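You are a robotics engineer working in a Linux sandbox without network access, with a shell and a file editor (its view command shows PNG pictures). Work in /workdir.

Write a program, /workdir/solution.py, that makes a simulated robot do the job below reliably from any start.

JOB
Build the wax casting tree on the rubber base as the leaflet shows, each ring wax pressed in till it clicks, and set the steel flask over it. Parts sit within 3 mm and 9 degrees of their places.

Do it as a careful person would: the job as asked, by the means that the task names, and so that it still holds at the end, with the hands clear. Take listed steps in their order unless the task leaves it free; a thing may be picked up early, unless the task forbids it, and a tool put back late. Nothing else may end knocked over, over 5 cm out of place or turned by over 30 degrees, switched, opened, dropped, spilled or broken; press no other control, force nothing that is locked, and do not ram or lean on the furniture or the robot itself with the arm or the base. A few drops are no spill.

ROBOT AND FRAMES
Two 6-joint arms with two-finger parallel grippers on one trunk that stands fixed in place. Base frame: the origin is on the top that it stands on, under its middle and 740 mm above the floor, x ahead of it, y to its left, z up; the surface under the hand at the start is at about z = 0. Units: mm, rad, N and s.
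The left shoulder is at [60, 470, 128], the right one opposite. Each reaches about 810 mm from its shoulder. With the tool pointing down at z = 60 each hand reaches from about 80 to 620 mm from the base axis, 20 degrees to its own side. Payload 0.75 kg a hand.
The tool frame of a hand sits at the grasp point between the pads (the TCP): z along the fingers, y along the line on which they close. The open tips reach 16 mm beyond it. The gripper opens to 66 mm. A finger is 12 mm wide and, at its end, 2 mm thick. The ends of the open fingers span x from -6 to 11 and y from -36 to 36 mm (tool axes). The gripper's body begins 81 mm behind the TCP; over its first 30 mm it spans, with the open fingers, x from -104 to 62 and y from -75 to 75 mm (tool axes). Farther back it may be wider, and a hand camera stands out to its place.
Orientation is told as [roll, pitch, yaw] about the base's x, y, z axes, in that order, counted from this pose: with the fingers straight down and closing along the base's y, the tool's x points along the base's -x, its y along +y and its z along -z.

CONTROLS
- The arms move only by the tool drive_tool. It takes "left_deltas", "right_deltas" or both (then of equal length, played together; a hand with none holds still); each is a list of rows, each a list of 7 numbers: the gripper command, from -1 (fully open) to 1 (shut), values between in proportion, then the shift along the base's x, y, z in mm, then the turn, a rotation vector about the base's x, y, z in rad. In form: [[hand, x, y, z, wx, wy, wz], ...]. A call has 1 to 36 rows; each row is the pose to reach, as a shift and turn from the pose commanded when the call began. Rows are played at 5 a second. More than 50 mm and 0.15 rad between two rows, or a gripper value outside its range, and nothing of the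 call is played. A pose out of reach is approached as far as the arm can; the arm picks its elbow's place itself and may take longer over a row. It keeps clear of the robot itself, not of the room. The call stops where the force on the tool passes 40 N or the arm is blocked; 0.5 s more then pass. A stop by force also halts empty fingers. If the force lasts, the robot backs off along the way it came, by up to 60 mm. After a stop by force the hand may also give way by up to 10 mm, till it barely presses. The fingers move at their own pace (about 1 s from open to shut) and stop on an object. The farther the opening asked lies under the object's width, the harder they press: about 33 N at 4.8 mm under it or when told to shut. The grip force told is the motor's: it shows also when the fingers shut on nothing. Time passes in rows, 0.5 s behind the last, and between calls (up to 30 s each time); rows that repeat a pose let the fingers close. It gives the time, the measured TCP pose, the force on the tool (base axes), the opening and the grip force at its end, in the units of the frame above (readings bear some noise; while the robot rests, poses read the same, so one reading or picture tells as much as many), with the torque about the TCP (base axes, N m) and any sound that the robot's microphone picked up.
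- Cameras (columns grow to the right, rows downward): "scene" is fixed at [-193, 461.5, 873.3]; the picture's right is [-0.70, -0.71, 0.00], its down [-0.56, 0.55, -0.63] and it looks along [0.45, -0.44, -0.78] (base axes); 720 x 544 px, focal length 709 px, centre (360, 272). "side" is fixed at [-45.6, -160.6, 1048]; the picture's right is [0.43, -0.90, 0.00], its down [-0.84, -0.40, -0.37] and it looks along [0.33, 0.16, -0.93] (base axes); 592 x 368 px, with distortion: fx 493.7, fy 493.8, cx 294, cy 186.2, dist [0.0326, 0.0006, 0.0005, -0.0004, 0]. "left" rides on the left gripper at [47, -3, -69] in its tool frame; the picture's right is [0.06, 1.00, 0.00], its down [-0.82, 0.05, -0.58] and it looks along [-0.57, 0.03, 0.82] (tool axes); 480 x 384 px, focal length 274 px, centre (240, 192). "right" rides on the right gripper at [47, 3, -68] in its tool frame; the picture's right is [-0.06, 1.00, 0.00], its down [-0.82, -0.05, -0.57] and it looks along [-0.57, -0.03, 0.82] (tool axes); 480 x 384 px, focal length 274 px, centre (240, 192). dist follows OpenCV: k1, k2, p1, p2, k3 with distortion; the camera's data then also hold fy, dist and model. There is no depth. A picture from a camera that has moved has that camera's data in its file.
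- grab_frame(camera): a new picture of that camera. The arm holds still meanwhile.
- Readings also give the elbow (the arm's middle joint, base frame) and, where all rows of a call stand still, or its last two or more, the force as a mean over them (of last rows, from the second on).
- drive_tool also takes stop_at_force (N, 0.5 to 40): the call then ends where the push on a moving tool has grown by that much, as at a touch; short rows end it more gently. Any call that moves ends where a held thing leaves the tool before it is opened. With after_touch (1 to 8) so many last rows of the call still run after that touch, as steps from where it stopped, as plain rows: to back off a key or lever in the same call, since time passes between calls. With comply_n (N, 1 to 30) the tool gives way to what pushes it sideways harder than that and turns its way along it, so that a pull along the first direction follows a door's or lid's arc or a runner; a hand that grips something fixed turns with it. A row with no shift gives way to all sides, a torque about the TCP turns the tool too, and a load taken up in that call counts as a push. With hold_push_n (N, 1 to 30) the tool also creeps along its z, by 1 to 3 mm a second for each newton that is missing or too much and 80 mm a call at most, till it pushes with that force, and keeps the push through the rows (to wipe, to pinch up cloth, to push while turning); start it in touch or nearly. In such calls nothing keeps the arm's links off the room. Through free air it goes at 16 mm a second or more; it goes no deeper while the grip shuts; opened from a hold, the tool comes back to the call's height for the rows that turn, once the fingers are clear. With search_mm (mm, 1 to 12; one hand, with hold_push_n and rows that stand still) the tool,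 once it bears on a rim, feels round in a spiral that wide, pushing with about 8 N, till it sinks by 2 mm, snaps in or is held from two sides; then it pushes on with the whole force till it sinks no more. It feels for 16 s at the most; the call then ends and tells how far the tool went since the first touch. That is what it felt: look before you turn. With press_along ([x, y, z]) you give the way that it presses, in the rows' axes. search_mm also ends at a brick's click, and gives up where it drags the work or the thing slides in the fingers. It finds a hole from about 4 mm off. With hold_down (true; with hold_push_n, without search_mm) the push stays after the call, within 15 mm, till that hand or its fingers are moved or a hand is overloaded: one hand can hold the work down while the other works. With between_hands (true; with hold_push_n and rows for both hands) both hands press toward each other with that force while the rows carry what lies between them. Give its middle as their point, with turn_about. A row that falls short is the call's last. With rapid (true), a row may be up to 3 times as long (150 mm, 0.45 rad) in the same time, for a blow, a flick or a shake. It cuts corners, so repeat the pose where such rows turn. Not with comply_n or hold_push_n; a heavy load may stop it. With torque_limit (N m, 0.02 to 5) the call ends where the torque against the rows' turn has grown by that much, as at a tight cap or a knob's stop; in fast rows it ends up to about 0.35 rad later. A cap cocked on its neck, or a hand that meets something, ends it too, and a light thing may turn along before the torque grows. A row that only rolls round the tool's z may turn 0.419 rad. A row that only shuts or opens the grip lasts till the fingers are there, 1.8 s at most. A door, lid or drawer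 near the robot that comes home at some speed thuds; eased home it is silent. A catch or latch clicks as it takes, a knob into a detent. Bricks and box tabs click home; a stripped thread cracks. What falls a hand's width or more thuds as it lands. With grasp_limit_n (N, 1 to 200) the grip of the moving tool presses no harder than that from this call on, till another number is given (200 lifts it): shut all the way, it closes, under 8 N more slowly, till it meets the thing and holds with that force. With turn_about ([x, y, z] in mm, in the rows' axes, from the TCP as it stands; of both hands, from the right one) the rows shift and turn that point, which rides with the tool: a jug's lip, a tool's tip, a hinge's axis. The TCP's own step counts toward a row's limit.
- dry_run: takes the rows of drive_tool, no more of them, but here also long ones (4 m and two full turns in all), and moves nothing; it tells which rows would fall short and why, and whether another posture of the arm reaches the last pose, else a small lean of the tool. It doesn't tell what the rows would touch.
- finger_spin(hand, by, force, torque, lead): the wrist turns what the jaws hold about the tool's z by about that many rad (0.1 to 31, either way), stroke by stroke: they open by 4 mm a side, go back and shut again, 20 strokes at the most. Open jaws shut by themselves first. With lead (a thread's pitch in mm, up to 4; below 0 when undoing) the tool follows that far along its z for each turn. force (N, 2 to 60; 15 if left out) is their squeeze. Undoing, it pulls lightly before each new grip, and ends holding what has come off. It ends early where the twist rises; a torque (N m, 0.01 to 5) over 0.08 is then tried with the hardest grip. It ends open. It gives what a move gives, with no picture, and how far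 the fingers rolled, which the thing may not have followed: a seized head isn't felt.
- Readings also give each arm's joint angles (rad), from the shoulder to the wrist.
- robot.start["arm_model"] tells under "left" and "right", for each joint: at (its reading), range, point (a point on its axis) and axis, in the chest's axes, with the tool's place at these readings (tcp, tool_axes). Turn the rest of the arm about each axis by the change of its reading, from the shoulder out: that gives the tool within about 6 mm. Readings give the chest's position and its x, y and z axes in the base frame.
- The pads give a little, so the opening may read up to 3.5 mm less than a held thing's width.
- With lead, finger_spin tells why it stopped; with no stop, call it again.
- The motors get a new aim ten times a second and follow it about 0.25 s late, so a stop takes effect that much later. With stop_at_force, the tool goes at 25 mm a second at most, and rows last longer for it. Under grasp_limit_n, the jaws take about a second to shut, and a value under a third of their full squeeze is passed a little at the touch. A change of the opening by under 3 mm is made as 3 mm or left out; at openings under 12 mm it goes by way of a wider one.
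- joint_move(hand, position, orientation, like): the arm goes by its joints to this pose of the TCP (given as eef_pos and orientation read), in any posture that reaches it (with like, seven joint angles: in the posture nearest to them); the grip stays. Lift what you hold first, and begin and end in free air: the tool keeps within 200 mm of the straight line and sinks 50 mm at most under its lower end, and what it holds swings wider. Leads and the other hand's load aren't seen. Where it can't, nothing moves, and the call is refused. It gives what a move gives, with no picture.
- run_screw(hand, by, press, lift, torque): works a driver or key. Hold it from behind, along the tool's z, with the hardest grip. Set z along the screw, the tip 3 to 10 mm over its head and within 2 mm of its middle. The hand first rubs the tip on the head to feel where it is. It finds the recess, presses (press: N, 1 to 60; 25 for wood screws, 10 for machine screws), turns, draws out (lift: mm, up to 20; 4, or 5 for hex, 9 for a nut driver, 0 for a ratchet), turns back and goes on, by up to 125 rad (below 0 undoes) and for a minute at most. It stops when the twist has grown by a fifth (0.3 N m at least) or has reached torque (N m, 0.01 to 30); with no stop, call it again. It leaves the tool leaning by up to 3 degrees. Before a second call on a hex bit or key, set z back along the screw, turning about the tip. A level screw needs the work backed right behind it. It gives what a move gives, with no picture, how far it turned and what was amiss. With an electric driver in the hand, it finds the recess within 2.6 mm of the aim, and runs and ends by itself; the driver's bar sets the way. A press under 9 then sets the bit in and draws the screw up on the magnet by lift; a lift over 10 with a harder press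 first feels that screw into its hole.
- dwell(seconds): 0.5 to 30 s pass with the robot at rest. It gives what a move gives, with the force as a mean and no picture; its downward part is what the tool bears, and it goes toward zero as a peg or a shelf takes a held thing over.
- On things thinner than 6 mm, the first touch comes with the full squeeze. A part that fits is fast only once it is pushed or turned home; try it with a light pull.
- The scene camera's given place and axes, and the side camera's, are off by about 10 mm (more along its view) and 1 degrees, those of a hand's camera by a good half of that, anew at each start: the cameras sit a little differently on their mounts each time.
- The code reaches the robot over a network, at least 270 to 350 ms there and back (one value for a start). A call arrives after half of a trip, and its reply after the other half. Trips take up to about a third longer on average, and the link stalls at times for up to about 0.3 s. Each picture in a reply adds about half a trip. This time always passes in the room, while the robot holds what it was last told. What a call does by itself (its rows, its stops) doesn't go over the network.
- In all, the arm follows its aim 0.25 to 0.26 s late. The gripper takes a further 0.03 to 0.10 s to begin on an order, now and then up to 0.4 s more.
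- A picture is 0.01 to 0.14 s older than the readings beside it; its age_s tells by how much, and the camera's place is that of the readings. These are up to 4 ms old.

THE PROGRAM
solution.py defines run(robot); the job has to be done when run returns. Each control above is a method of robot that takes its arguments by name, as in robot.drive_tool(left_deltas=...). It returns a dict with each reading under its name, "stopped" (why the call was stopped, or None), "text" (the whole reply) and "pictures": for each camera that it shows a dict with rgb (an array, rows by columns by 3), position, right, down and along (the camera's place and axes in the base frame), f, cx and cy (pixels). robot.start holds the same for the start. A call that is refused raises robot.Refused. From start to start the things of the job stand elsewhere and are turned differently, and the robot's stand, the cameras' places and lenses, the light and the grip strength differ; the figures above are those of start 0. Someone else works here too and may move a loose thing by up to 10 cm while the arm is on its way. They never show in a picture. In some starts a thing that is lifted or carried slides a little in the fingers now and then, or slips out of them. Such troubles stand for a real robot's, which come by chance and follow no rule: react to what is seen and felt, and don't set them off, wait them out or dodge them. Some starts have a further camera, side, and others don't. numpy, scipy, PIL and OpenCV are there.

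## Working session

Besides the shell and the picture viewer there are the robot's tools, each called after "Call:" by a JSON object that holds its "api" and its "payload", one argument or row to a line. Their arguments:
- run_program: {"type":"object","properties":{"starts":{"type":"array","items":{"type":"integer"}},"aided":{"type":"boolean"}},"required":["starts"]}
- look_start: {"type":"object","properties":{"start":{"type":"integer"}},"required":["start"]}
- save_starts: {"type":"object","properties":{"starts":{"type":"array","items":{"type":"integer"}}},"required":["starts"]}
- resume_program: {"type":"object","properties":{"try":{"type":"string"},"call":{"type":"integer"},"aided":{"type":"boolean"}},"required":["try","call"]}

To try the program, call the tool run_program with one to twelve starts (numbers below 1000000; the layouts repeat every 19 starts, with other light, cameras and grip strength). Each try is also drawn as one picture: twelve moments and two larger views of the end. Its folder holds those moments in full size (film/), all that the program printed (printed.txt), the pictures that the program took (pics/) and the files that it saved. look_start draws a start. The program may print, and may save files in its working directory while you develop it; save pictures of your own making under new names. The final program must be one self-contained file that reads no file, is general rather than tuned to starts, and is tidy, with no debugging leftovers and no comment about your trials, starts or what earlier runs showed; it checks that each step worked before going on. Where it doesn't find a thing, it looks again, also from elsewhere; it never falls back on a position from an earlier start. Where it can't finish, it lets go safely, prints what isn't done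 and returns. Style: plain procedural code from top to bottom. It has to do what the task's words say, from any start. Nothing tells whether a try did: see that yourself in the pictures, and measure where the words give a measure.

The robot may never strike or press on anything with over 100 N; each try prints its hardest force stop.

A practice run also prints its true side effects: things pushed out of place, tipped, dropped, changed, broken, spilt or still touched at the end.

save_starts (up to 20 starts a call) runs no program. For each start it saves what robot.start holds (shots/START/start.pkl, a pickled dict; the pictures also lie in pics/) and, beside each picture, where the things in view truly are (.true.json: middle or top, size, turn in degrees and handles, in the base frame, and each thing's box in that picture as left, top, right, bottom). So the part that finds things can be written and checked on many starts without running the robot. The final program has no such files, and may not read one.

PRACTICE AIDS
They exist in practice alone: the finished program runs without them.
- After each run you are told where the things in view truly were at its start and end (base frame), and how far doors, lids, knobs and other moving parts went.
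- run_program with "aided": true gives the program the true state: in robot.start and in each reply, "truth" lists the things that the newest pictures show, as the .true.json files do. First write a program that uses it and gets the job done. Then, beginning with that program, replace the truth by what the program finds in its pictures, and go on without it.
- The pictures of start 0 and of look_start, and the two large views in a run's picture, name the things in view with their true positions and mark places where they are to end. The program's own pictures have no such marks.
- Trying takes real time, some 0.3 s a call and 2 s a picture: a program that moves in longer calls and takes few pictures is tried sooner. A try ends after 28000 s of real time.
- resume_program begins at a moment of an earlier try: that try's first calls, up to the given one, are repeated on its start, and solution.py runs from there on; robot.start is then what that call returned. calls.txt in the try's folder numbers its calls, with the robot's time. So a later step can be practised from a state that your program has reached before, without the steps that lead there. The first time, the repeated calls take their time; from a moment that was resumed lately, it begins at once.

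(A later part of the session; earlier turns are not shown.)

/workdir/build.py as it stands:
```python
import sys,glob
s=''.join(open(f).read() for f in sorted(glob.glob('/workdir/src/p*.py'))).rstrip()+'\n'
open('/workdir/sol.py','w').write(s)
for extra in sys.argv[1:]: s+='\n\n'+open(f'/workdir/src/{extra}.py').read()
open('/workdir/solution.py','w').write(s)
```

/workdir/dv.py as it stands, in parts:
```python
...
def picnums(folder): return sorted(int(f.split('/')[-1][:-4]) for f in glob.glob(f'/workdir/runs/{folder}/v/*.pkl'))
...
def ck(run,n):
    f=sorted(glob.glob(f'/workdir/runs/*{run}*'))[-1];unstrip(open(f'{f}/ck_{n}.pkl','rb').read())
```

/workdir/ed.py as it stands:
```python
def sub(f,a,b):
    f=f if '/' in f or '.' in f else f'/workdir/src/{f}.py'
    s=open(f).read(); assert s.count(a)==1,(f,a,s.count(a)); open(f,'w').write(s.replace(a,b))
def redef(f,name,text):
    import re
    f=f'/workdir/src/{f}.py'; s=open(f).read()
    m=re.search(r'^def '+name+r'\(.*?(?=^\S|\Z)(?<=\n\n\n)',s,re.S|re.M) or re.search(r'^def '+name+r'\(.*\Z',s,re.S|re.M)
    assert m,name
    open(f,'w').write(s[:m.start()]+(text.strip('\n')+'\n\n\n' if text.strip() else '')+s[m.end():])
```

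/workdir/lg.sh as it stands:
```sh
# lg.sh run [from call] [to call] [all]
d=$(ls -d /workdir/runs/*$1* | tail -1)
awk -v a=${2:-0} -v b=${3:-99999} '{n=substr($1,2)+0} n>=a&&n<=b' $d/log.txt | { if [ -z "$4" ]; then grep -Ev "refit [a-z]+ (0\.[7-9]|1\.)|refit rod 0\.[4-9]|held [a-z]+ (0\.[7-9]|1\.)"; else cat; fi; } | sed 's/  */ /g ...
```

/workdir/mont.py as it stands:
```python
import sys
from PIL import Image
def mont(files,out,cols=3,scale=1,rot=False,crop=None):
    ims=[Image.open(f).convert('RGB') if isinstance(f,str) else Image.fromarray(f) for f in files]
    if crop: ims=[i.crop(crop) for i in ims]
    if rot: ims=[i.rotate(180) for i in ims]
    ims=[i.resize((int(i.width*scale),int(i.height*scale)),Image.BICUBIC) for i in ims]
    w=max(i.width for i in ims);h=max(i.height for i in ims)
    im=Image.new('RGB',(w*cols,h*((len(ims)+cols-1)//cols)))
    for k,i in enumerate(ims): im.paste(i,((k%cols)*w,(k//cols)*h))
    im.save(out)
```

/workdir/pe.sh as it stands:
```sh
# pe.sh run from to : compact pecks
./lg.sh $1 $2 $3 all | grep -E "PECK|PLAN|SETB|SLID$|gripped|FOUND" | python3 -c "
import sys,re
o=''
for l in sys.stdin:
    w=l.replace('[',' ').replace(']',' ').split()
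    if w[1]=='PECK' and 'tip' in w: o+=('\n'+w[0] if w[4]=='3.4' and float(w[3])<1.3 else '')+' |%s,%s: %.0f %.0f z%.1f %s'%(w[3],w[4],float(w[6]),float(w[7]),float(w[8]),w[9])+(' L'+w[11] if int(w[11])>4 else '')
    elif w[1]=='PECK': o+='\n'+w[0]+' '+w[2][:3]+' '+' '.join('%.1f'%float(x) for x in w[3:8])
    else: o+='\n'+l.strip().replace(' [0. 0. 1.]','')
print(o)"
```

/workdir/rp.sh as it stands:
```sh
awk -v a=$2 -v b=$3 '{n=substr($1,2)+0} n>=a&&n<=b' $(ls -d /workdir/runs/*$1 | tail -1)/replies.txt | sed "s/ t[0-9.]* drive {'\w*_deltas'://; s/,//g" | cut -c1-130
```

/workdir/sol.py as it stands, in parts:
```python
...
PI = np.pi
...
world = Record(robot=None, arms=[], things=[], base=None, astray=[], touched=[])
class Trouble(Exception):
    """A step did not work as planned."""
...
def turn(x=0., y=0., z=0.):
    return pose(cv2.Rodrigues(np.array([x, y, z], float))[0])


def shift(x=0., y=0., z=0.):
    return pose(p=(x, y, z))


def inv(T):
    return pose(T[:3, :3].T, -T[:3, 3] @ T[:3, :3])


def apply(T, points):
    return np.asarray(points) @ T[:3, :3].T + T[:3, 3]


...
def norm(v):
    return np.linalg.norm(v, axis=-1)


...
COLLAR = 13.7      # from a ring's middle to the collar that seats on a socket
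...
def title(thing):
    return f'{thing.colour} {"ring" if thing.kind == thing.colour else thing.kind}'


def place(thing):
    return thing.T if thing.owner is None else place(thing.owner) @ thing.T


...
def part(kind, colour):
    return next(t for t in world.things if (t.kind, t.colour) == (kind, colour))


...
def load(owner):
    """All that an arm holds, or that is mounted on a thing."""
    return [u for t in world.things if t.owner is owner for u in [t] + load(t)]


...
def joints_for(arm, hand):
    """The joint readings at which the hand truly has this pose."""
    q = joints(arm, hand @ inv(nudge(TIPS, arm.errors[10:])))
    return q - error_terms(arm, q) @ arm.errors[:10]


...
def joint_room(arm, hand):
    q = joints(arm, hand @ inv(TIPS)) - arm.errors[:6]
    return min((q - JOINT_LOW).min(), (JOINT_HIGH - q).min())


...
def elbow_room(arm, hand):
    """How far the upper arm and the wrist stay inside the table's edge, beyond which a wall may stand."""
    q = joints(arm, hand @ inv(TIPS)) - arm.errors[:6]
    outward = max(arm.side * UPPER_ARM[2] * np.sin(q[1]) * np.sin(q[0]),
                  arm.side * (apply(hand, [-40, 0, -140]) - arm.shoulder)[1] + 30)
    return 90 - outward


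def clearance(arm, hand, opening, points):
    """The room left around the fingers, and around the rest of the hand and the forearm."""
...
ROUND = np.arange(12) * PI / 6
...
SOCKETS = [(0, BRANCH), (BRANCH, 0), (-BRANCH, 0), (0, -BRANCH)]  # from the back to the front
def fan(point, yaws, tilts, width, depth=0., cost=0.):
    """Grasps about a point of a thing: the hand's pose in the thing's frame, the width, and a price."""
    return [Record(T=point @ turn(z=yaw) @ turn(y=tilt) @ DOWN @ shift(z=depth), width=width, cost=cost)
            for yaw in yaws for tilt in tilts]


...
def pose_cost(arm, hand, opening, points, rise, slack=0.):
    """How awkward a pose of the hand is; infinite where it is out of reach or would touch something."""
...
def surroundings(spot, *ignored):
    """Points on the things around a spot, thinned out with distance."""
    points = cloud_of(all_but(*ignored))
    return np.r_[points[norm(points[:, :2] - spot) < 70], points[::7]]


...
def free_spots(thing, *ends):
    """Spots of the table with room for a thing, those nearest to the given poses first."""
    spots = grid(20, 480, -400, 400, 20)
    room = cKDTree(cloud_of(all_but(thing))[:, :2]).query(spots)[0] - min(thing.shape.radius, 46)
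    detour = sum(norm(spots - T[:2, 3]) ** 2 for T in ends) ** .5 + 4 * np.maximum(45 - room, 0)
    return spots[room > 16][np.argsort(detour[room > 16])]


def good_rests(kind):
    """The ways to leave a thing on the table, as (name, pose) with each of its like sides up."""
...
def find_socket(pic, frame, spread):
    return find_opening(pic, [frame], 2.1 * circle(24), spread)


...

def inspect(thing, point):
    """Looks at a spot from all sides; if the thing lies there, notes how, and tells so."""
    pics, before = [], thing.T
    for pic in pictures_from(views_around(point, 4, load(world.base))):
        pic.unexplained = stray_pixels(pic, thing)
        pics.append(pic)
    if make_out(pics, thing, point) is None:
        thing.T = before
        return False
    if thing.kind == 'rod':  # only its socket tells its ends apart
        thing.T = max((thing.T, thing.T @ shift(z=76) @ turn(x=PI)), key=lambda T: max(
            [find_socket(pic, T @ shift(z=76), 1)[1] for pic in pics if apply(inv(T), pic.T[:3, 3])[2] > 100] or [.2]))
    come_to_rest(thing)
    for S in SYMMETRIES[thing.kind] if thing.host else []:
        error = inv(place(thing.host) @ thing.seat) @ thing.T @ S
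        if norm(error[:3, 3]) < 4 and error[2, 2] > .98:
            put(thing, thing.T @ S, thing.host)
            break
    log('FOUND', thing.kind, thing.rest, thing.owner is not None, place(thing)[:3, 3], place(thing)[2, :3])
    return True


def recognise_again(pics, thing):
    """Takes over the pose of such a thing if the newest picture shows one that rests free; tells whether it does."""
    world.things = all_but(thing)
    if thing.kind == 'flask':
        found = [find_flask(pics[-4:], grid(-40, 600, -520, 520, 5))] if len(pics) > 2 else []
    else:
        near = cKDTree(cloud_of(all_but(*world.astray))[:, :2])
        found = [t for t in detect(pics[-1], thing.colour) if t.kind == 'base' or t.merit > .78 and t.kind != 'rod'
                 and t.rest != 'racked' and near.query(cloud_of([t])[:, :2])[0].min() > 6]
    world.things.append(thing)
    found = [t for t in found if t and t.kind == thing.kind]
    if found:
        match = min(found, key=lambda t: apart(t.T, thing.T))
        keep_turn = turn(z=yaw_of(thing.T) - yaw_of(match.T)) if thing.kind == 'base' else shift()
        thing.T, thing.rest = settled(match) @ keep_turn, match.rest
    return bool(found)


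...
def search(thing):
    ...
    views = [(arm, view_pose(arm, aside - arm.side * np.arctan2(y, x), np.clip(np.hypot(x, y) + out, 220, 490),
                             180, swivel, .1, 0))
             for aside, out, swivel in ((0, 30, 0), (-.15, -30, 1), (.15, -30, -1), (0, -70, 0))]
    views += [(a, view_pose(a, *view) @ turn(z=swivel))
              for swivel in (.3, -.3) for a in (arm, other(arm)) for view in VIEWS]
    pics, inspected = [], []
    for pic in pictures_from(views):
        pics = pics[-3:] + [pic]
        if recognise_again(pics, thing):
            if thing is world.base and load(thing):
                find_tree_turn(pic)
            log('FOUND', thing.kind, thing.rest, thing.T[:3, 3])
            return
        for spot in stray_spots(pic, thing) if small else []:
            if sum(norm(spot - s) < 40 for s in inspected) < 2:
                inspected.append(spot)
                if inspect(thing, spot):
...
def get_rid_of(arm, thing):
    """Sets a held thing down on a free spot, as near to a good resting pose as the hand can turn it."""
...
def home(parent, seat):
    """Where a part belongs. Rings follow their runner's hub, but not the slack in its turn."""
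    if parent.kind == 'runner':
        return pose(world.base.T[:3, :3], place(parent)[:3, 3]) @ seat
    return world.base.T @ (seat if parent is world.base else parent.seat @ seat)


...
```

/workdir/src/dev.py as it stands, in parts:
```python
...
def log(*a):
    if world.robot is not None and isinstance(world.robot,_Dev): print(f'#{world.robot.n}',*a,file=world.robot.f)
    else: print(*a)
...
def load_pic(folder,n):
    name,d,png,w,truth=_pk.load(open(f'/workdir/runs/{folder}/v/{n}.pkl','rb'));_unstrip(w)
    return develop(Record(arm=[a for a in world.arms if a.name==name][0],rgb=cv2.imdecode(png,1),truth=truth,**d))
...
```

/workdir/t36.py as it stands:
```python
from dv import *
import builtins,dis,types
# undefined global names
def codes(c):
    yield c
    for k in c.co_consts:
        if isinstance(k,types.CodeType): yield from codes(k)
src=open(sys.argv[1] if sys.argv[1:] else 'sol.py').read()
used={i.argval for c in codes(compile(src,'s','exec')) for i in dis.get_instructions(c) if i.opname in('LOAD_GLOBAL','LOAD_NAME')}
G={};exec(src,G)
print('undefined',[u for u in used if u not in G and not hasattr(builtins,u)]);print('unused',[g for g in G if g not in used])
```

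```bash
cd /workdir && ./lg.sh 045_start98 105 125 all; ./rp.sh 045_start98 110 125; cat sh2.py
```

```text
#105 refit rod 0.80 [0.02 -0.77]
#105 refit base 1.00 433 [0.05 0.17 -0.16 -0.04 0.03 -0. ] [-1.6 -0.04 0.02 -0. ]
#105 refit runner 0.98 487 [0.02 -0.12 0.41 0.28 0.19 0.2 ] [0.41 0.28 0.19 0.2 ]
#105 CHECKPOINT mounted real 287s sim 225s
#105 PLAN blue left 10 None [129.52 -54.83 46.5 ] 21.3 [0. 0.25 -0.97] [0. 0. 1.]
#108 refit blue 0.91 153 [0.43 -0.16 -0.49 0.01 0.03 0.19] [-0.49 0.01 0.03 0.19]
#108 refit rack 1.00 448 [-0.05 0.69 0.99 0.37 -0.39 0.38] [0.99 0.37 -0.39 0.38]
#108 refit blue 0.00 0 [0. 0. 0. 0. 0. 0.] [0. 0. 0. 0.]
#108 refit blue 0.93 176 [0.44 -0.32 -0.61 0. 0. 0.23] [-0.61 0. 0. 0.23]
#110 refit blue 0.93 223 [-0.69 0.93 -0.39 -0.05 -0.01 0.19] [-0.39 -0.04 0.02 0.19]
#110 refit rack 1.00 504 [-0.64 1.1 0.06 0.22 -0.12 0.13] [0.06 0.22 -0.12 0.13]
#110 refit blue 0.00 0 [0. 0. 0. 0. 0. 0.] [0. 0. 0. 0.]
#110 refit blue 0.94 211 [-0.58 0.72 -0.65 -0.02 -0. 0.28] [-1.26 -0.02 -0. 0.28]
#112 refit blue 0.93 292 [0.19 -0.37 -0.23 0.09 -0.02 0.05] [-0.23 0.06 0. 0.05]
#112 refit rack 1.00 570 [-0.04 0.76 -0.01 -0.28 0.31 -0.05] [-0.01 -0.28 0.31 -0.05]
#112 refit blue 0.99 133 [-0.41 0.71 -1.06 -0. 0. -0.2 ] [-1.06 -0. 0. -0.2 ]
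#112 refit blue 0.97 242 [0.13 -0.72 -0.16 0.05 0.01 -0.09] [-1.42 0.03 0.01 -0.09]
#114 gripped blue 21.0 6.6 [-0.16 -0.18 -0.42 0.2 0.07 0.34]
#117 held blue 0.94 249 0.013 [-0.19 0.11 0.76 0.25 0.11 -0.01]
#117 CHECKPOINT picked real 307s sim 248s
#119 refit rod 0.00 [-4.5 -4.5]
#119 held blue 0.90 319 0.000 [0.2 0.1 0.64 11.58 -0.02 -2.49]
#119 refit base 0.98 314 [-0.06 -0.01 0.46 0.1 0.06 -0. ] [-1.14 0.06 0.08 -0. ]
#119 refit runner 0.97 456 [-0.49 0.87 -0.18 -0.27 0.1 -0.14] [0.23 0. 0.3 -0.14]
#119 SETBACK the blue ring cannot be mounted the way that it is held 
#119 CHECKPOINT setback real 314s sim 253s
#120 SETBACK there is no room to set the blue ring down 
#120 CHECKPOINT setback real 369s sim 256s
#121 SETBACK there is no room to set the blue ring down 
#121 CHECKPOINT setback real 443s sim 289s
#121 SETBACK there is no room to set the blue ring down 
#121 CHECKPOINT setback real 492s sim 289s
#121 SETBACK there is no room to set the blue ring down 
#121 CHECKPOINT setback real 543s sim 289s
#121 SETBACK there is no room to set the blue ring down 
#121 CHECKPOINT setback real 591s sim 289s
#121 SETBACK there is no room to set the blue ring down 
#121 CHECKPOINT setback real 642s sim 289s
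#121 SETBACK there is no room to set the blue ring down 
#121 CHECKPOINT setback real 696s sim 289s
#111 6} [168.3 224.2 45.8] F[-0.2 -2.0 3.9] o32.6 g0.2 
#113 3} [168.7 223.8 42.1] F[1.6 -1.7 4.7] o32.6 g0.1 
#114 2 'grasp_limit_n': 7} [168.3 223.8 41.2] F[1.6 -0.3 2.3] o21.0 g6.6 
#115 2 'grasp_limit_n': 12} [168.3 223.8 41.2] F[0.5 0.7 1.7] o20.8 g10.5 
#116 8} [168.3 223.9 73.5] F[-0.3 -1.4 -7.3] o20.6 g10.6 
#118 18} [126.7 -64.8 111.9] F[0.2 -2.4 3.8] o20.2 g10.8 
#120 8} [126.4 -64.0 142.0] F[-0.3 -1.2 -6.1] o20.2 g10.6 
#121 7} [127.5 -62.6 172.2] F[0.3 -1.3 -6.0] o20.0 g10.5 
from dv import *
ims=[]
for f,n in [a.split(':') for a in sys.argv[3:]]:
    f=sorted(glob.glob(f'runs/*{f}'))[-1][5:];n=min(picnums(f),key=lambda m:abs(m-int(n)));pic=load_pic(f,n)
    ims.append(overlay(pic,None,float(sys.argv[1]),(apply(pic.hand,[0,0,10]),int(sys.argv[2])) if int(sys.argv[2]) else None))
mont(ims,'pics/m.png',max(1,min(len(ims),1500//ims[0].shape[1])))
```

```bash
cd /workdir && python3 build.py && ./py sh2.py 3 110 045_start98:117 045_start98:119
```

```text
(no output)
```

View /workdir/pics/m.png

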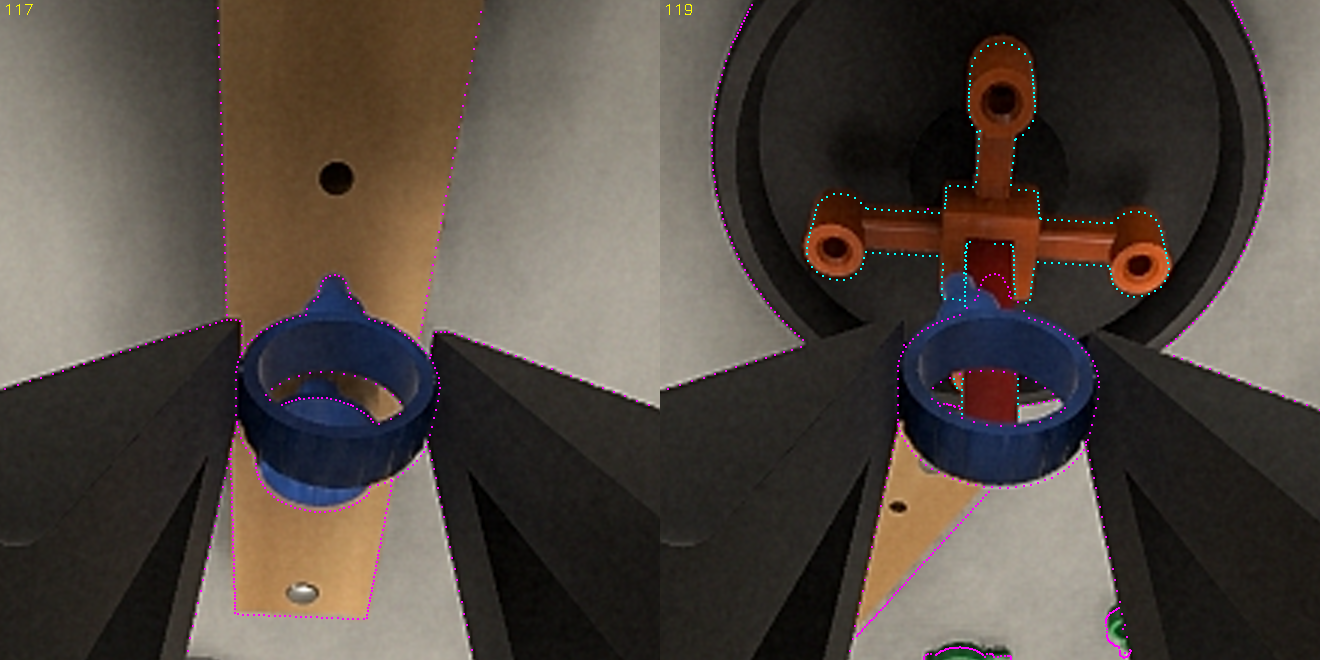

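```bash
cd /workdir && cat > t40.py <<'E'
from dv import *
ck('045_start98',119)
arm=world.arms[0];thing=load(arm)[0];parent=part('runner','orange');seat=shift(*SOCKETS[0],12+COLLAR)
points=surroundings(world.base.T[:2,3],thing)
print(arm.T[:3,3],place(thing)[:3,3],home(parent,seat)[:3,3])
for a in (-.2,0,.2):
    h=home(parent,seat)@turn(z=a)@inv(thing.T)
    print(a,pose_cost(arm,h,arm.opening,points,0,.7),joint_room(arm,h),elbow_room(arm,h),clearance(arm,h,arm.opening,points),joints_for(arm,h))
ck('045_start98',120);arm=world.arms[0];thing=load(arm)[0]
for spot in free_spots(thing, arm.T)[::3][:6]:
    points, found = surroundings(spot, thing), []
    for T in [grasp.T @ turn(x=aside) @ thing.T for aside in (0, .7, -.7)
              for grasp in fan(shift(), ROUND, np.linspace(-1.1, 1.1, 23), 0)]:
        body = apply(T, thing.shape.cloud)
        T = shift(*spot - body.mean(0)[:2], -min(body[:, 2].min(), -4)) @ T
        tilt = min(norm(T[2, :3] - lie[2, :3]) for _, lie in good_rests(thing.kind))
        found.append((pose_cost(arm, T @ inv(thing.T), arm.opening + 12, points, 35, .8) + 50 * tilt, tilt, T))
    c=min(found,key=first);print(spot,c[:2],min(f[1] for f in found))
E
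./py t40.py; ./pe.sh 044_start64 0 2000 | grep -B4 -A4 "cannot be mounted"
```

```text
[129.36 -57.2   91.21] [129.33 -56.86  95.63] [129.02 -54.06  46.84]
-0.2 inf 0.6313652232781837 249.00084490356855 (np.float64(7.687151935252218), np.float64(2.7334760431233978)) [-1.56  0.55  1.37  0.35  1.01 -0.31]
0 inf 0.5928643746778716 258.68220579240983 (np.float64(7.796734810566028), np.float64(-1.9542167258630343)) [-1.57  0.59  1.3   0.37  1.1  -0.52]
0.2 inf 0.5487906399652347 269.44034963429306 (np.float64(7.688055852134996), np.float64(-2.0078296957586375)) [-1.58  0.64  1.22  0.38  1.2  -0.71]
[200.  20.] (np.float64(32.9224184066817), np.float64(0.5165154426091011)) 0.2220574553272806
[  80. -180.] (np.float64(54.67180829028172), np.float64(0.8900528808772329)) 0.2220574553272806
[  60. -180.] (np.float64(46.51560675422466), np.float64(0.6124275998654386)) 0.2220574553272806
[100.  20.] (np.float64(34.96736645438058), np.float64(0.5165154426091011)) 0.2220574553272806
[  80. -200.] (np.float64(61.796215702403046), np.float64(1.0617131031179994)) 0.2220574553272806
[100.   0.] (np.float64(37.28166021072115), np.float64(0.6124275998654386)) 0.2220574553272806
#112 gripped blue 21.3 5.4 [0.9 0.77 -0.42 -0.11 0.02 0.41]
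#122 |0.3,3.4: -0 -0 z-3.2 t-1 |0.3,5.4: 0 1 z-4.5 t0
#127 PLAN blue left 27 None [290. 5.34 45.43] 7.2 [0.25 -0. -0.97]
#138 gripped blue 6.6 18.8 [0.59 0.18 1.36 -0.13 0. -0.11]
#145 SETBACK the blue ring cannot be mounted the way that it is held
#157 FOUND blue lying [169.38 53.88 4. ]
#157 PLAN blue left 27 None [290.37 4.64 46.66] 7.2 [0.25 -0. -0.97]
#168 gripped blue 6.6 17.8 [0.8 0.84 0.49 -0.29 0.18 0.02]
#180 |0.3,3.4: -0 -1 z-3.4 t1 |0.3,5.3: 1 -1 z-5.8 t1
```

```bash
cd /workdir && cat > e50.py <<'E'
from ed import *
redef('p8','get_rid_of','''def get_rid_of(arm, thing):
    """Sets a held thing down on a free spot, as near to a good resting pose as the hand can turn it."""
    lies, best = [lie[2, :3] for _, lie in good_rests(thing.kind)], (np.inf, None)
    turns = [grasp.T @ turn(x=aside) @ thing.T for aside in (0, .3, -.3, .7, -.7)
             for grasp in fan(shift(), ROUND, np.linspace(-1.1, 1.1, 23), 0)]
    turns = sorted(((50 * norm(lies - T[2, :3]).min(), T) for T in turns), key=first)
    for rank, spot in enumerate(free_spots(thing, arm.T)[::3]):
        points = surroundings(spot, thing)
        for price, T in turns:
            if price + rank / 2 + 6 > best[0]:
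                break
            body = apply(T, thing.shape.cloud)
            T = shift(*spot - body.mean(0)[:2], -min(body[:, 2].min(), -4)) @ T
            cost = pose_cost(arm, T @ inv(thing.T), arm.opening + 12, points, 35, .8)
            best = min(best, (price + rank / 2 + cost, T), key=first)
    if best[0] == np.inf:
        raise Trouble(f'there is no room to set the {title(thing)} down')
    set_down(arm, thing, best[1])
''')
E
python3 e50.py; python3 build.py; cat > t40.py <<'E'
from dv import *
def set_down(arm,thing,T): print('set',T[:3,3],T[2,:3],(T@inv(thing.T))[:3,2])
for r,n in (('045_start98',120),('044_start64',145)):
    ck(r,n);arm=[a for a in world.arms if load(a)][0];thing=load(arm)[0];t=time.time();get_rid_of(arm,thing);print(time.time()-t)
E
./py t40.py; ./pe.sh 045_start99 0 2000 | cut -c1-150 | head -70
```

```text
#48 PLAN rod left 5 None [302.15 3.94 5.31] 8.0 [-0. 0. -1.]
#57 gripped rod 6.9 33.4 [0.6 0.29 -0.42 -0.22 -0.09 -0.1 ]
#63 SETBACK test drop
#77 FOUND rod racked False [356.37 120.33 4. ]
#79 SETBACK the black base does not show where it was
#86 FOUND base upright [226.21 59.51 0. ]
#88 PLAN rod left 5 None [229.99 63.61 5.4 ] 8.0 [0. 0. -1.]
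#97 gripped rod 6.9 33.3 [1.44 0.25 -0. -0.23 0.21 -0.13]
#108 rod -1.6 -0.8 -6.5 -0.5 1.2
#112 PLAN runner left 8 None [230.25 63.99 21.09] 23.4 [0. 0. -1.]
#121 gripped runner 22.4 32.9 [0.06 -0.24 -0.34 0.13 0.08 0.18]
#128 SETBACK test drop
#139 FOUND runner None False [167.85 40.65 19.05] [-0.01 0.29 -0.96]
#139 PLAN runner left 193 None False 10.2 [-0. 0. 1.] [0.3 0.52 0.8 ]
#148 gripped runner 9.6 32.8 [-0.49 0.94 0.2 -0.18 0.02 0.38]
#159 FOUND runner upright [121.1 104.44 0. ]
#159 PLAN runner left 8 None [231.19 63.93 21.08] 23.4 [0. -0. -1.]
#168 gripped runner 22.4 32.9 [-0.51 -0.21 -0.7 0.11 -0.03 -0.12]
#181 run 0.3 -0.2 -6.2 0.8 -0.3
#187 PLAN blue left 9 None [223.18 90.16 47.94] 21.3 [0. 0.25 -0.97]
#196 gripped blue 21.1 7.9 [-0.61 0.22 -0.96 -0.16 0.02 0.07]
#209 |0.3,3.4: -0 -0 z-2.1 t2 |0.3,5.4: -0 -1 z-2.6 t4 |1.3,4.8: -0 -0 z-2.9 t4 |2.3,4.8: -1 -0 z-2.5 t5 L6
#221 |0.3,3.4: -0 -1 z-2.1 t2 |0.3,5.4: 0 -1 z-2.3 t9 |1.3,4.8: -0 1 z-2.5 t6 L7 |2.3,4.8: 0 1 z-2.6 t6 L8
#236 |0.3,3.4: 1 -1 z-2.2 t1 |0.3,5.4: 2 -1 z-2.5 t6 |1.3,4.8: 2 -1 z-2.7 t7 |2.3,4.8: 1 -1 z-2.5 t7
#249 |0.3,3.4: -1 -0 z-1.8 t2 |0.3,5.4: -1 -1 z-2.1 t7 |1.3,4.8: -0 -0 z-2.3 t7 |2.3,4.8: -0 -1 z-2.2 t6
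#262 |0.3,3.4: 3 -3 z-1.7 t6 L10
#268 |0.3,3.4: -0 1 z-1.6 t6 |1.3,3.4: 1 1 z-1.6 t6 L9 |2.3,3.4: 4 0 z-1.3 t4 L12
#278 |0.3,3.4: -2 0 z-1.1 t7
#284 |0.3,3.4: -1 2 z-1.5 t10 |1.3,3.4: -0 4 z-1.4 t12 L5
#295 |0.3,3.4: 2 -2 z-0.7 t10
#301 |0.3,3.4: 1 1 z-0.6 t9
#307 |0.3,3.4: 0 0 z-0.6 t7
#313 |0.3,3.4: -2 1 z-0.5 t5
#319 |0.3,3.4: -2 -1 z-0.6 t6
#325 |0.3,3.4: -1 -3 z-0.5 t8
#331 |0.3,3.4: -0 -2 z-0.5 t9
#332 SETBACK the blue ring does not go in
#340 PLAN blue left 9 None [224.06 90.11 48.05] 21.3 [0. 0.25 -0.97]
#349 gripped blue 21.1 7.5 [-0.61 -0.01 -0.17 0.24 0.01 -0.33]
#362 |0.3,3.4: -0 -0 z-1.9 t2 |0.3,5.4: -0 -0 z-2.1 t5 |1.3,4.8: -0 -1 z-2.0 t5 |2.3,4.8: 0 -3 z-2.0 t4 |2.3,6.8: -0 -3 z-2.2 t10
#376 |0.3,3.4: -1 -2 z-2.8 t4 |0.3,5.4: -0 -2 z-3.0 t7 |1.3,4.8: -1 -2 z-2.9 t7 |2.3,4.8: -0 -3 z-2.5 t5
#388 |0.3,3.4: 1 3 z-2.9 t7 |1.3,3.4: 1 1 z-2.6 t7 |2.3,3.4: 1 1 z-2.7 t7
#398 |0.3,3.4: -1 -0 z-2.3 t5 |1.3,3.4: -0 -2 z-2.0 t4 |1.3,5.4: -1 0 z-2.3 t9 |2.3,4.8: -0 -0 z-2.0 t5 L9
#412 |0.3,3.4: -1 -2 z-1.1 t6
#419 |0.3,3.4: 1 -1 z-1.0 t5
#425 |0.3,3.4: -0 -3 z-1.0 t2 |0.3,5.4: -0 -4 z-1.1 t7
#436 |0.3,3.4: -0 -2 z-0.8 t5
#442 |0.3,3.4: 2 -2 z-0.8 t5
#448 |0.3,3.4: 2 -1 z-0.7 t4
#456 |0.3,3.4: -0 -0 z-0.8 t4
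#462 |0.3,3.4: -2 -0 z-0.8 t5
#468 |0.3,3.4: -4 -2 z-0.7 t5
#474 |0.3,3.4: -2 -2 z-0.8 t7
#480 |0.3,3.4: -1 -3 z-0.7 t6
#481 SETBACK the blue ring does not go in
#488 PLAN blue left 10 None [223.38 90.46 47.19] 21.3 [0. 0.25 -0.97]
#501 gripped blue 21.1 5.5 [-0.64 0.45 0.25 -0.17 -0.12 0.2 ]
#511 |0.3,3.4: -1 0 z-2.0 t2 |0.3,5.4: -0 -1 z-2.8 t9 |1.3,4.8: -0 -1 z-2.1 t4 |2.3,4.8: -0 -2 z-2.2 t6
#523 |0.3,3.4: -1 -1 z-1.9 t4 |1.3,3.4: -1 -2 z-1.9 t3 |1.3,5.4: -1 -2 z-2.1 t6 |2.3,4.8: -0 -3 z-2.1 t8
#535 |0.3,3.4: 0 -1 z-2.0 t3 |0.3,5.4: 0 -0 z-2.1 t6 |1.3,4.8: 0 -2 z-2.0 t6 |2.3,4.8: 0 -3 z-2.1 t6
#547 |0.3,3.4: -1 1 z-1.8 t3 |0.3,5.4: -1 1 z-2.1 t10 |1.3,4.8: -1 -1 z-1.9 t4 L5 |2.3,4.8: -0 -1 z-2.0 t6 L5
#559 |0.3,3.4: -0 -1 z-1.9 t8 |1.3,3.4: -0 -2 z-1.6 t5 |2.3,3.4: 0 -5 z-1.6 t4
#569 |0.3,3.4: -0 2 z-1.8 t8 |1.3,3.4: 0 2 z-1.8 t7 L5 |2.3,3.4: 0 2 z-1.7 t6 L6
#579 |0.3,3.4: -2 -1 z-1.3 t6
#585 |0.3,3.4: 0 -2 z-1.3 t6
#592 |0.3,3.4: 2 -1 z-1.2 t6
#599 |0.3,3.4: 1 -0 z-1.2 t5
#605 |0.3,3.4: -0 1 z-1.2 t5
#612 |0.3,3.4: -3 0 z-1.4 t7 |1.3,3.4: -3 -1 z-1.4 t7 |2.3,3.4: -3 -2 z-1.6 t8Traceback (most recent call last):
  File "<string>", line 630, in drive
AttributeError: 'NoneType' object has no attribute 'drive_tool'

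During handling of the above exception, another exception occurred:

Traceback (most recent call last):
  File "/workdir/t40.py", line 4, in <module>
    ck(r,n);arm=[a for a in world.arms if load(a)][0];thing=load(arm)[0];t=time.time();get_rid_of(arm,thing);print(time.time()-t)
                                                                                       ~~~~~~~~~~^^^^^^^^^^^
  File "<string>", line 1734, in get_rid_of
  File "<string>", line 1706, in set_down
  File "<string>", line 1052, in visit
  File "<string>", line 1021, in travel
  File "<string>", line 663, in move
  File "<string>", line 631, in drive
AttributeError: 'NoneType' object has no attribute 'Refused'
```

```bash
cd /workdir && sed -i 's/^for r,n in/import dv;dv.set_down=set_down\nfor r,n in/' t40.py && ./py t40.py; ./py sh2.py 2 120 045_start99:137 045_start99:152 045_start99:162 045_start99:201 045_start99:204 045_start99:209
```

```text
set [197.92  20.62  11.07] [-0.11  0.87  0.49] [ 0.62 -0.36 -0.7 ]
0.8563835620880127
set [259.07 -78.44  15.47] [0.28 0.66 0.7 ] [ 0.56 -0.32 -0.76]
0.6897799968719482
```

View /workdir/pics/m.png

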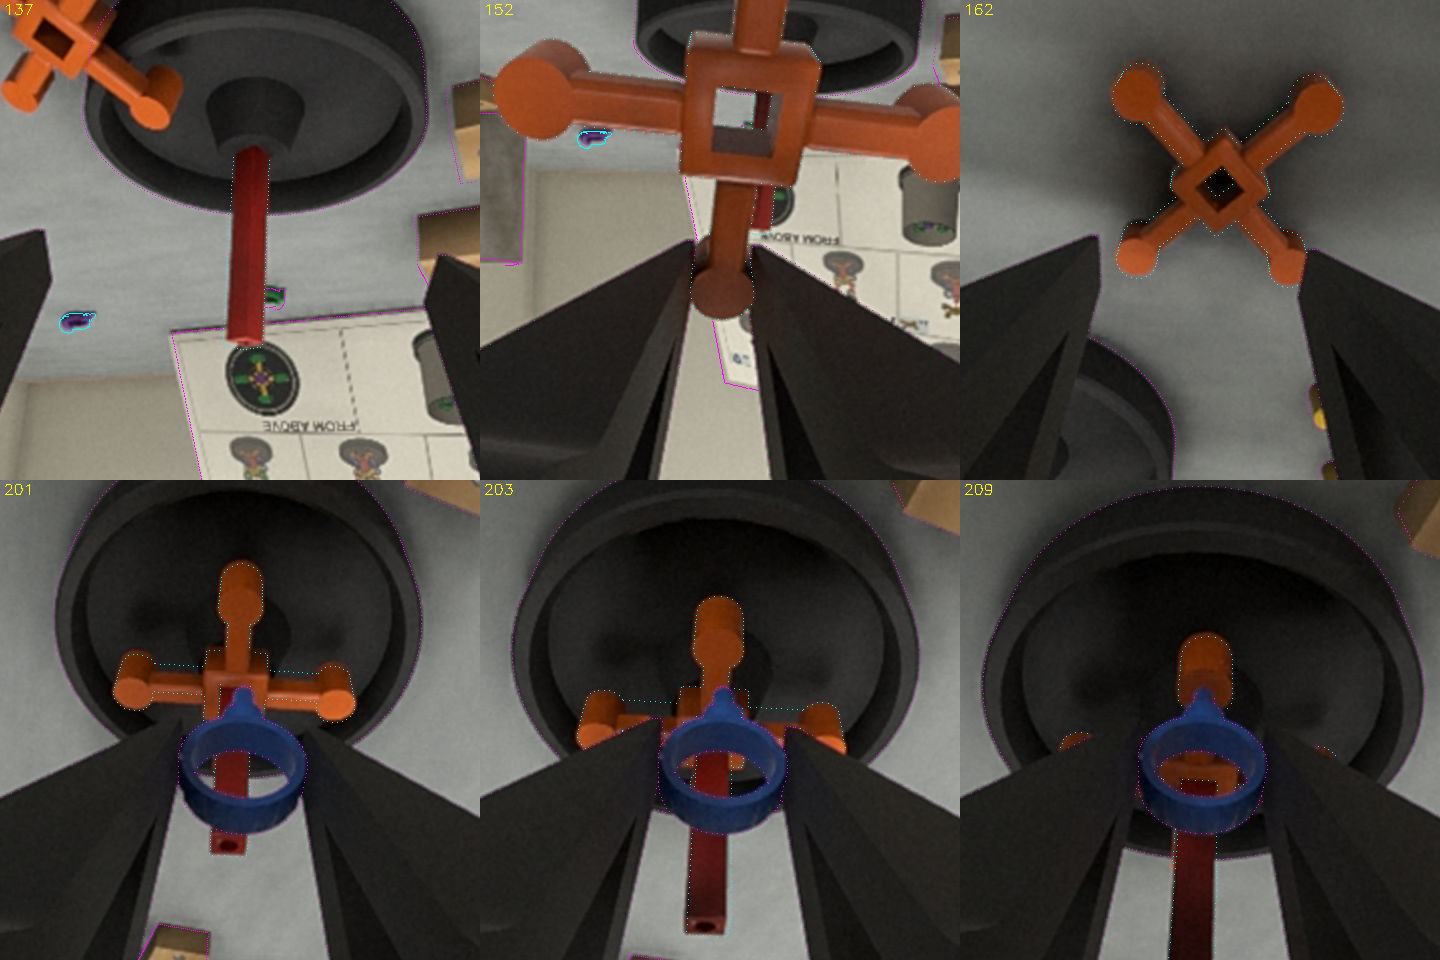

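```bash
cd /workdir && ./pe.sh 045_start99 612 2000 | grep -v "^#[0-9]* |" | cut -c1-150 | head -40; ./lg.sh 044_start64 138 146 all | grep -v refit
```

```text
#637 SETBACK the blue ring does not go in
#644 PLAN blue left 10 None [224.38 90.55 48.01] 21.3 [0. 0.25 -0.97]
#655 gripped blue 20.8 7.1 [1.64 -1.95 2.01 0.18 0.3 -0.08]
#773 SETBACK the blue ring does not go in
#782 PLAN blue left 38 None [222.64 89.68 47.16] 21.3 [-0. -0.81 -0.58]
#795 gripped blue 21.1 7.9 [-0.22 -1.95 1.66 0.07 -0.17 0.03]
#829 SETBACK the blue ring cannot be mounted the way that it is held
#838 PLAN blue left 40 None [223.73 89.67 47.6 ] 21.3 [-0. -0.81 -0.58]
#848 gripped blue 21.1 6.7 [1.27 0.17 0.51 -0.02 0.07 0.01]
#868 SETBACK the blue ring cannot be mounted the way that it is held
#877 PLAN blue left 39 None [224.03 89.35 48.52] 21.3 [-0. -0.81 -0.58]
#888 gripped blue 21.1 7.6 [1.57 0.64 0.37 -0.21 0.2 0.11]
#904 SETBACK the blue ring cannot be mounted the way that it is held
#911 PLAN blue left 39 None [224.79 89.4 48.11] 21.3 [-0. -0.81 -0.58]
#920 gripped blue 21.4 4.1 [0.62 0.69 0.14 -0.08 0.49 -0.19]
#938 SETBACK the blue ring cannot be mounted the way that it is held
#138 gripped blue 6.6 18.8 [0.59 0.18 1.36 -0.13 0. -0.11]
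#141 held blue 0.98 226 0.000 [-0.12 0.18 0.38 -1.1 0.3 -0.38]
#141 CHECKPOINT picked real 349s sim 276s
#143 held blue 0.98 229 0.000 [0.09 0.19 0.09 -1.24 -2.4 -0.59]
#145 held blue 0.98 228 0.000 [0.11 0.18 0.25 -1.28 -4.72 -0.59]
#145 PEEK [0. 0. 0.]
#145 SETBACK the blue ring cannot be mounted the way that it is held 
#145 CHECKPOINT setback real 360s sim 285s
```

```bash
cd /workdir && ./pe.sh 045_start99 795 940 | cut -c1-150 | grep "|"; ./lg.sh 045_start99 848 868 all | grep held; cat > t41.py <<'E'
from dv import *
for r,n,k in (('045_start99',829,0),('045_start99',868,0),('044_start64',145,1)):
    ck(r,n)
    arm=[a for a in world.arms if load(a)][0];thing=load(arm)[0];parent=part('runner','orange');seat=shift(*SOCKETS[k],12+COLLAR)
    points=surroundings(world.base.T[:2,3],thing)
    for a in (-.2,0,.2):
        h=home(parent,seat)@turn(z=a)@inv(thing.T)
        print(r,a,pose_cost(arm,h,arm.opening,points,0,.7),np.r_[np.arccos(-h[2,2]),joint_room(arm,h),elbow_room(arm,h),clearance(arm,h,arm.opening,points)])
E
./py t41.py
```

```text
#807 |0.3,3.4: 1 -1 z-2.4 t1 |0.3,5.4: 1 -1 z-3.6 t4 |1.3,4.8: 1 -4 z-2.4 t0 |1.3,6.8: 1 -4 z-2.3 t11
#820 |0.3,3.4: 0 -1 z-2.6 t3 |0.3,5.4: -0 -0 z-4.0 t5 |1.3,4.8: 0 -2 z-2.6 t3 |1.3,6.8: 0 -0 z-2.8 t8 L7 |2.3,4.8: 1 1 z-2.5 t2 L15
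#861 |0.3,3.4: 0 -0 z-2.3 t4 |1.3,3.4: 1 -1 z-2.2 t4 |1.3,5.4: 0 -2 z-2.3 t7 |2.3,4.8: -0 -1 z-2.3 t6
#899 |0.3,3.4: -1 -1 z-1.5 t4 |1.3,3.4: 0 -1 z-1.4 t6 |2.3,3.4: 1 -1 z-1.6 t5 L8
#931 |0.3,3.4: 0 -1 z-2.5 t2 |0.3,5.4: 0 -1 z-2.8 t8 |1.3,4.8: 0 -1 z-2.6 t8 |2.3,4.8: 1 -1 z-2.8 t4 L6
#851 held blue 0.94 223 0.000 [0.49 0.06 0.62 0.44 -0.93 0.36]
#854 held blue 0.99 240 0.001 [0.64 -0.01 0.57 5.05 -1.58 6.43]
#856 held blue 0.97 241 0.000 [0.54 0.02 0.57 -0.07 -1.67 -0.31]
#861 held blue 0.98 242 0.000 [0.59 -0. 0.48 1.22 -1.84 0.05]
#863 held blue 0.95 245 0.000 [0.57 0.01 0.5 0.66 -1.89 -0.43]
#865 held blue 0.89 257 0.000 [0.54 -0. 0.48 0.47 -3.18 -0.63]
#867 held blue 0.95 269 0.000 [0.51 -0.03 0.41 0.71 -5.51 -0.6 ]
#868 SETBACK the blue ring cannot be mounted the way that it is held 
045_start99 -0.2 inf [  1.28   0.48 162.65   8.92 -25.41]
045_start99 0 inf [  1.28   0.18 165.95   9.03 -25.36]
045_start99 0.2 inf [  1.28  -0.23 172.1    8.93 -25.33]
045_start99 -0.2 inf [  1.05   0.5  133.22   7.95   4.57]
045_start99 0 inf [  1.05   0.4  127.33   8.07   4.6 ]
045_start99 0.2 inf [  1.05  -0.13 125.86   7.94   4.61]
044_start64 -0.2 inf [  0.37  -0.09 342.13  17.21  47.63]
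044_start64 0 inf [  0.37  -0.23 347.48  17.25  43.33]
044_start64 0.2 inf [  0.37  -0.23 344.65  17.24  17.07]
```

```bash
cd /workdir && cat > e51.py <<'E'
from ed import *
sub('p7','''def inspect(thing, point):''','''def tell_ends_apart(pics, thing):
    """Only their dark sockets tell which way round a rod or a runner lies."""
    def proof(T):
        return max([np.mean([find_socket(pic, T @ shift(*socket, top), 1.5)[1] for socket in sockets])
                    for pic in pics if apply(inv(T), pic.T[:3, 3])[2] > top + 24] or [.2])

    top, sockets = (76, [(0, 0)]) if thing.kind == 'rod' else (12, SOCKETS)
    thing.T = max((thing.T, thing.T @ shift(z=top) @ turn(x=PI)), key=proof)


def inspect(thing, point):''')
sub('p7','''    if thing.kind == 'rod':  # only its socket tells its ends apart
        thing.T = max((thing.T, thing.T @ shift(z=76) @ turn(x=PI)), key=lambda T: max(
            [find_socket(pic, T @ shift(z=76), 1)[1] for pic in pics if apply(inv(T), pic.T[:3, 3])[2] > 100] or [.2]))
''','''    if thing.kind in ('rod', 'runner'):
        tell_ends_apart(pics, thing)
''')
sub('p7','''if t.kind == 'base' or t.merit > .78 and t.kind != 'rod'
                 and t.rest != 'racked' and near''','''if t.kind == 'base' or t.merit > .78
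                 and t.rest != 'racked' and near''')
sub('p7','''        if recognise_again(pics, thing):''','''        if thing.kind not in ('rod', 'runner') and recognise_again(pics, thing):''')
E
python3 e51.py; python3 build.py; cat > t42.py <<'E'
from dv import *
def test(run,a,b,n):
    f=sorted(glob.glob(f'runs/*{run}'))[-1][5:]
    pics=[load_pic(f,m) for m in picnums(f) if a<=m<=b]
    ck(run,n);t=part('runner','orange' if '104' not in run else 'yellow')
    for p in pics: p.arm=[a for a in world.arms if a.name==p.arm.name][0]
    for T in (t.T,t.T@shift(z=12)@turn(x=PI)):
        print(run,T[2,2].round(2),np.array([np.mean([find_socket(pic, T @ shift(*s, 12), 1.5)[1] for s in SOCKETS]) for pic in pics if apply(inv(T), pic.T[:3, 3])[2] > 36]))
test('045_start99',129,139,139)
import re
for r in ('045_start100','045_start104'):
    for l in open(f'runs/{r}/log.txt'):
        if 'FOUND runner' in l:
            print(l.strip());n=int(l.split()[0][1:]);m=min(int(x.split('_')[-1][:-4]) for x in glob.glob(f'runs/{r}/ck_*') if int(x.split('_')[-1][:-4])>=n);print(m)
E
./py t42.py; ls runs/045_start99/ck_1[2-6]*
```

```text
runs/045_start99/ck_123.pkl
runs/045_start99/ck_128.pkl
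runs/045_start99/ck_150.pklTraceback (most recent call last):
  File "/workdir/t42.py", line 9, in <module>
    test('045_start99',129,139,139)
    ~~~~^^^^^^^^^^^^^^^^^^^^^^^^^^^
  File "/workdir/t42.py", line 5, in test
    ck(run,n);t=part('runner','orange' if '104' not in run else 'yellow')
    ~~^^^^^^^
  File "/workdir/dv.py", line 26, in ck
    f=sorted(glob.glob(f'/workdir/runs/*{run}*'))[-1];unstrip(open(f'{f}/ck_{n}.pkl','rb').read())
                                                              ~~~~^^^^^^^^^^^^^^^^^^^^^^^^
FileNotFoundError: [Errno 2] No such file or directory: '/workdir/runs/045_start99/ck_139.pkl'
```

```bash
cd /workdir && cat > t42.py <<'E'
from dv import *
def test(f,n,col):
    ms=[m for m in picnums(f) if m<=n][-4:]
    pics=[load_pic(f,m) for m in ms]
    load_pic(f,[m for m in picnums(f) if m>n][0]);t=part('runner',col)
    for p in pics: p.arm=[a for a in world.arms if a.name==p.arm.name][0]
    for T in (t.T,t.T@shift(z=12)@turn(x=PI)):
        print(f,T[2,2].round(2),np.array([np.mean([find_socket(pic, T @ shift(*s, 12), 1.5)[1] for s in SOCKETS]) for pic in pics if apply(inv(T), pic.T[:3, 3])[2] > 36]))
for r,c in (('045_start99','orange'),('045_start100','orange'),('045_start104','yellow')):
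    for l in open(f'runs/{r}/log.txt'):
        if 'FOUND runner' in l:
            print(l.strip());test(r,int(l.split()[0][1:]),c)
E
./py t42.py
```

```text
#139 FOUND runner None False [167.85  40.65  19.05] [-0.01  0.29 -0.96]
045_start99 -0.96 []
045_start99 0.96 [0.   0.   0.01 0.04]
#159 FOUND runner upright [121.1  104.44   0.  ]
045_start99 1.0 [0.01 0.   0.   0.  ]
045_start99 -1.0 []
#92 FOUND runner inverted [386.45 208.86  12.  ]
045_start100 -1.0 []
045_start100 1.0 [0.68 0.69 0.05 0.48]
#112 FOUND runner upright [380.7  214.25   0.  ]
045_start100 1.0 [0.01 0.01 0.07 0.5 ]
045_start100 -1.0 []
#384 FOUND runner None False [222.04 -31.52  27.96] [-0.77 -0.64  0.01]
045_start104 0.01 [0.72 0.42 0.04]
045_start104 -0.01 [0.07]
```

```bash
cd /workdir && python3 build.py dev full && ./py t36.py && rm -rf src_046 && cp -r src src_046 && df -h /workdir | tail -1
```

```text
undefined ['checkpoint', 'DEG', 'log']
unused ['__builtins__', '__doc__', 'run']
/dev/vda        252G  8.8G   73G  11% /
```

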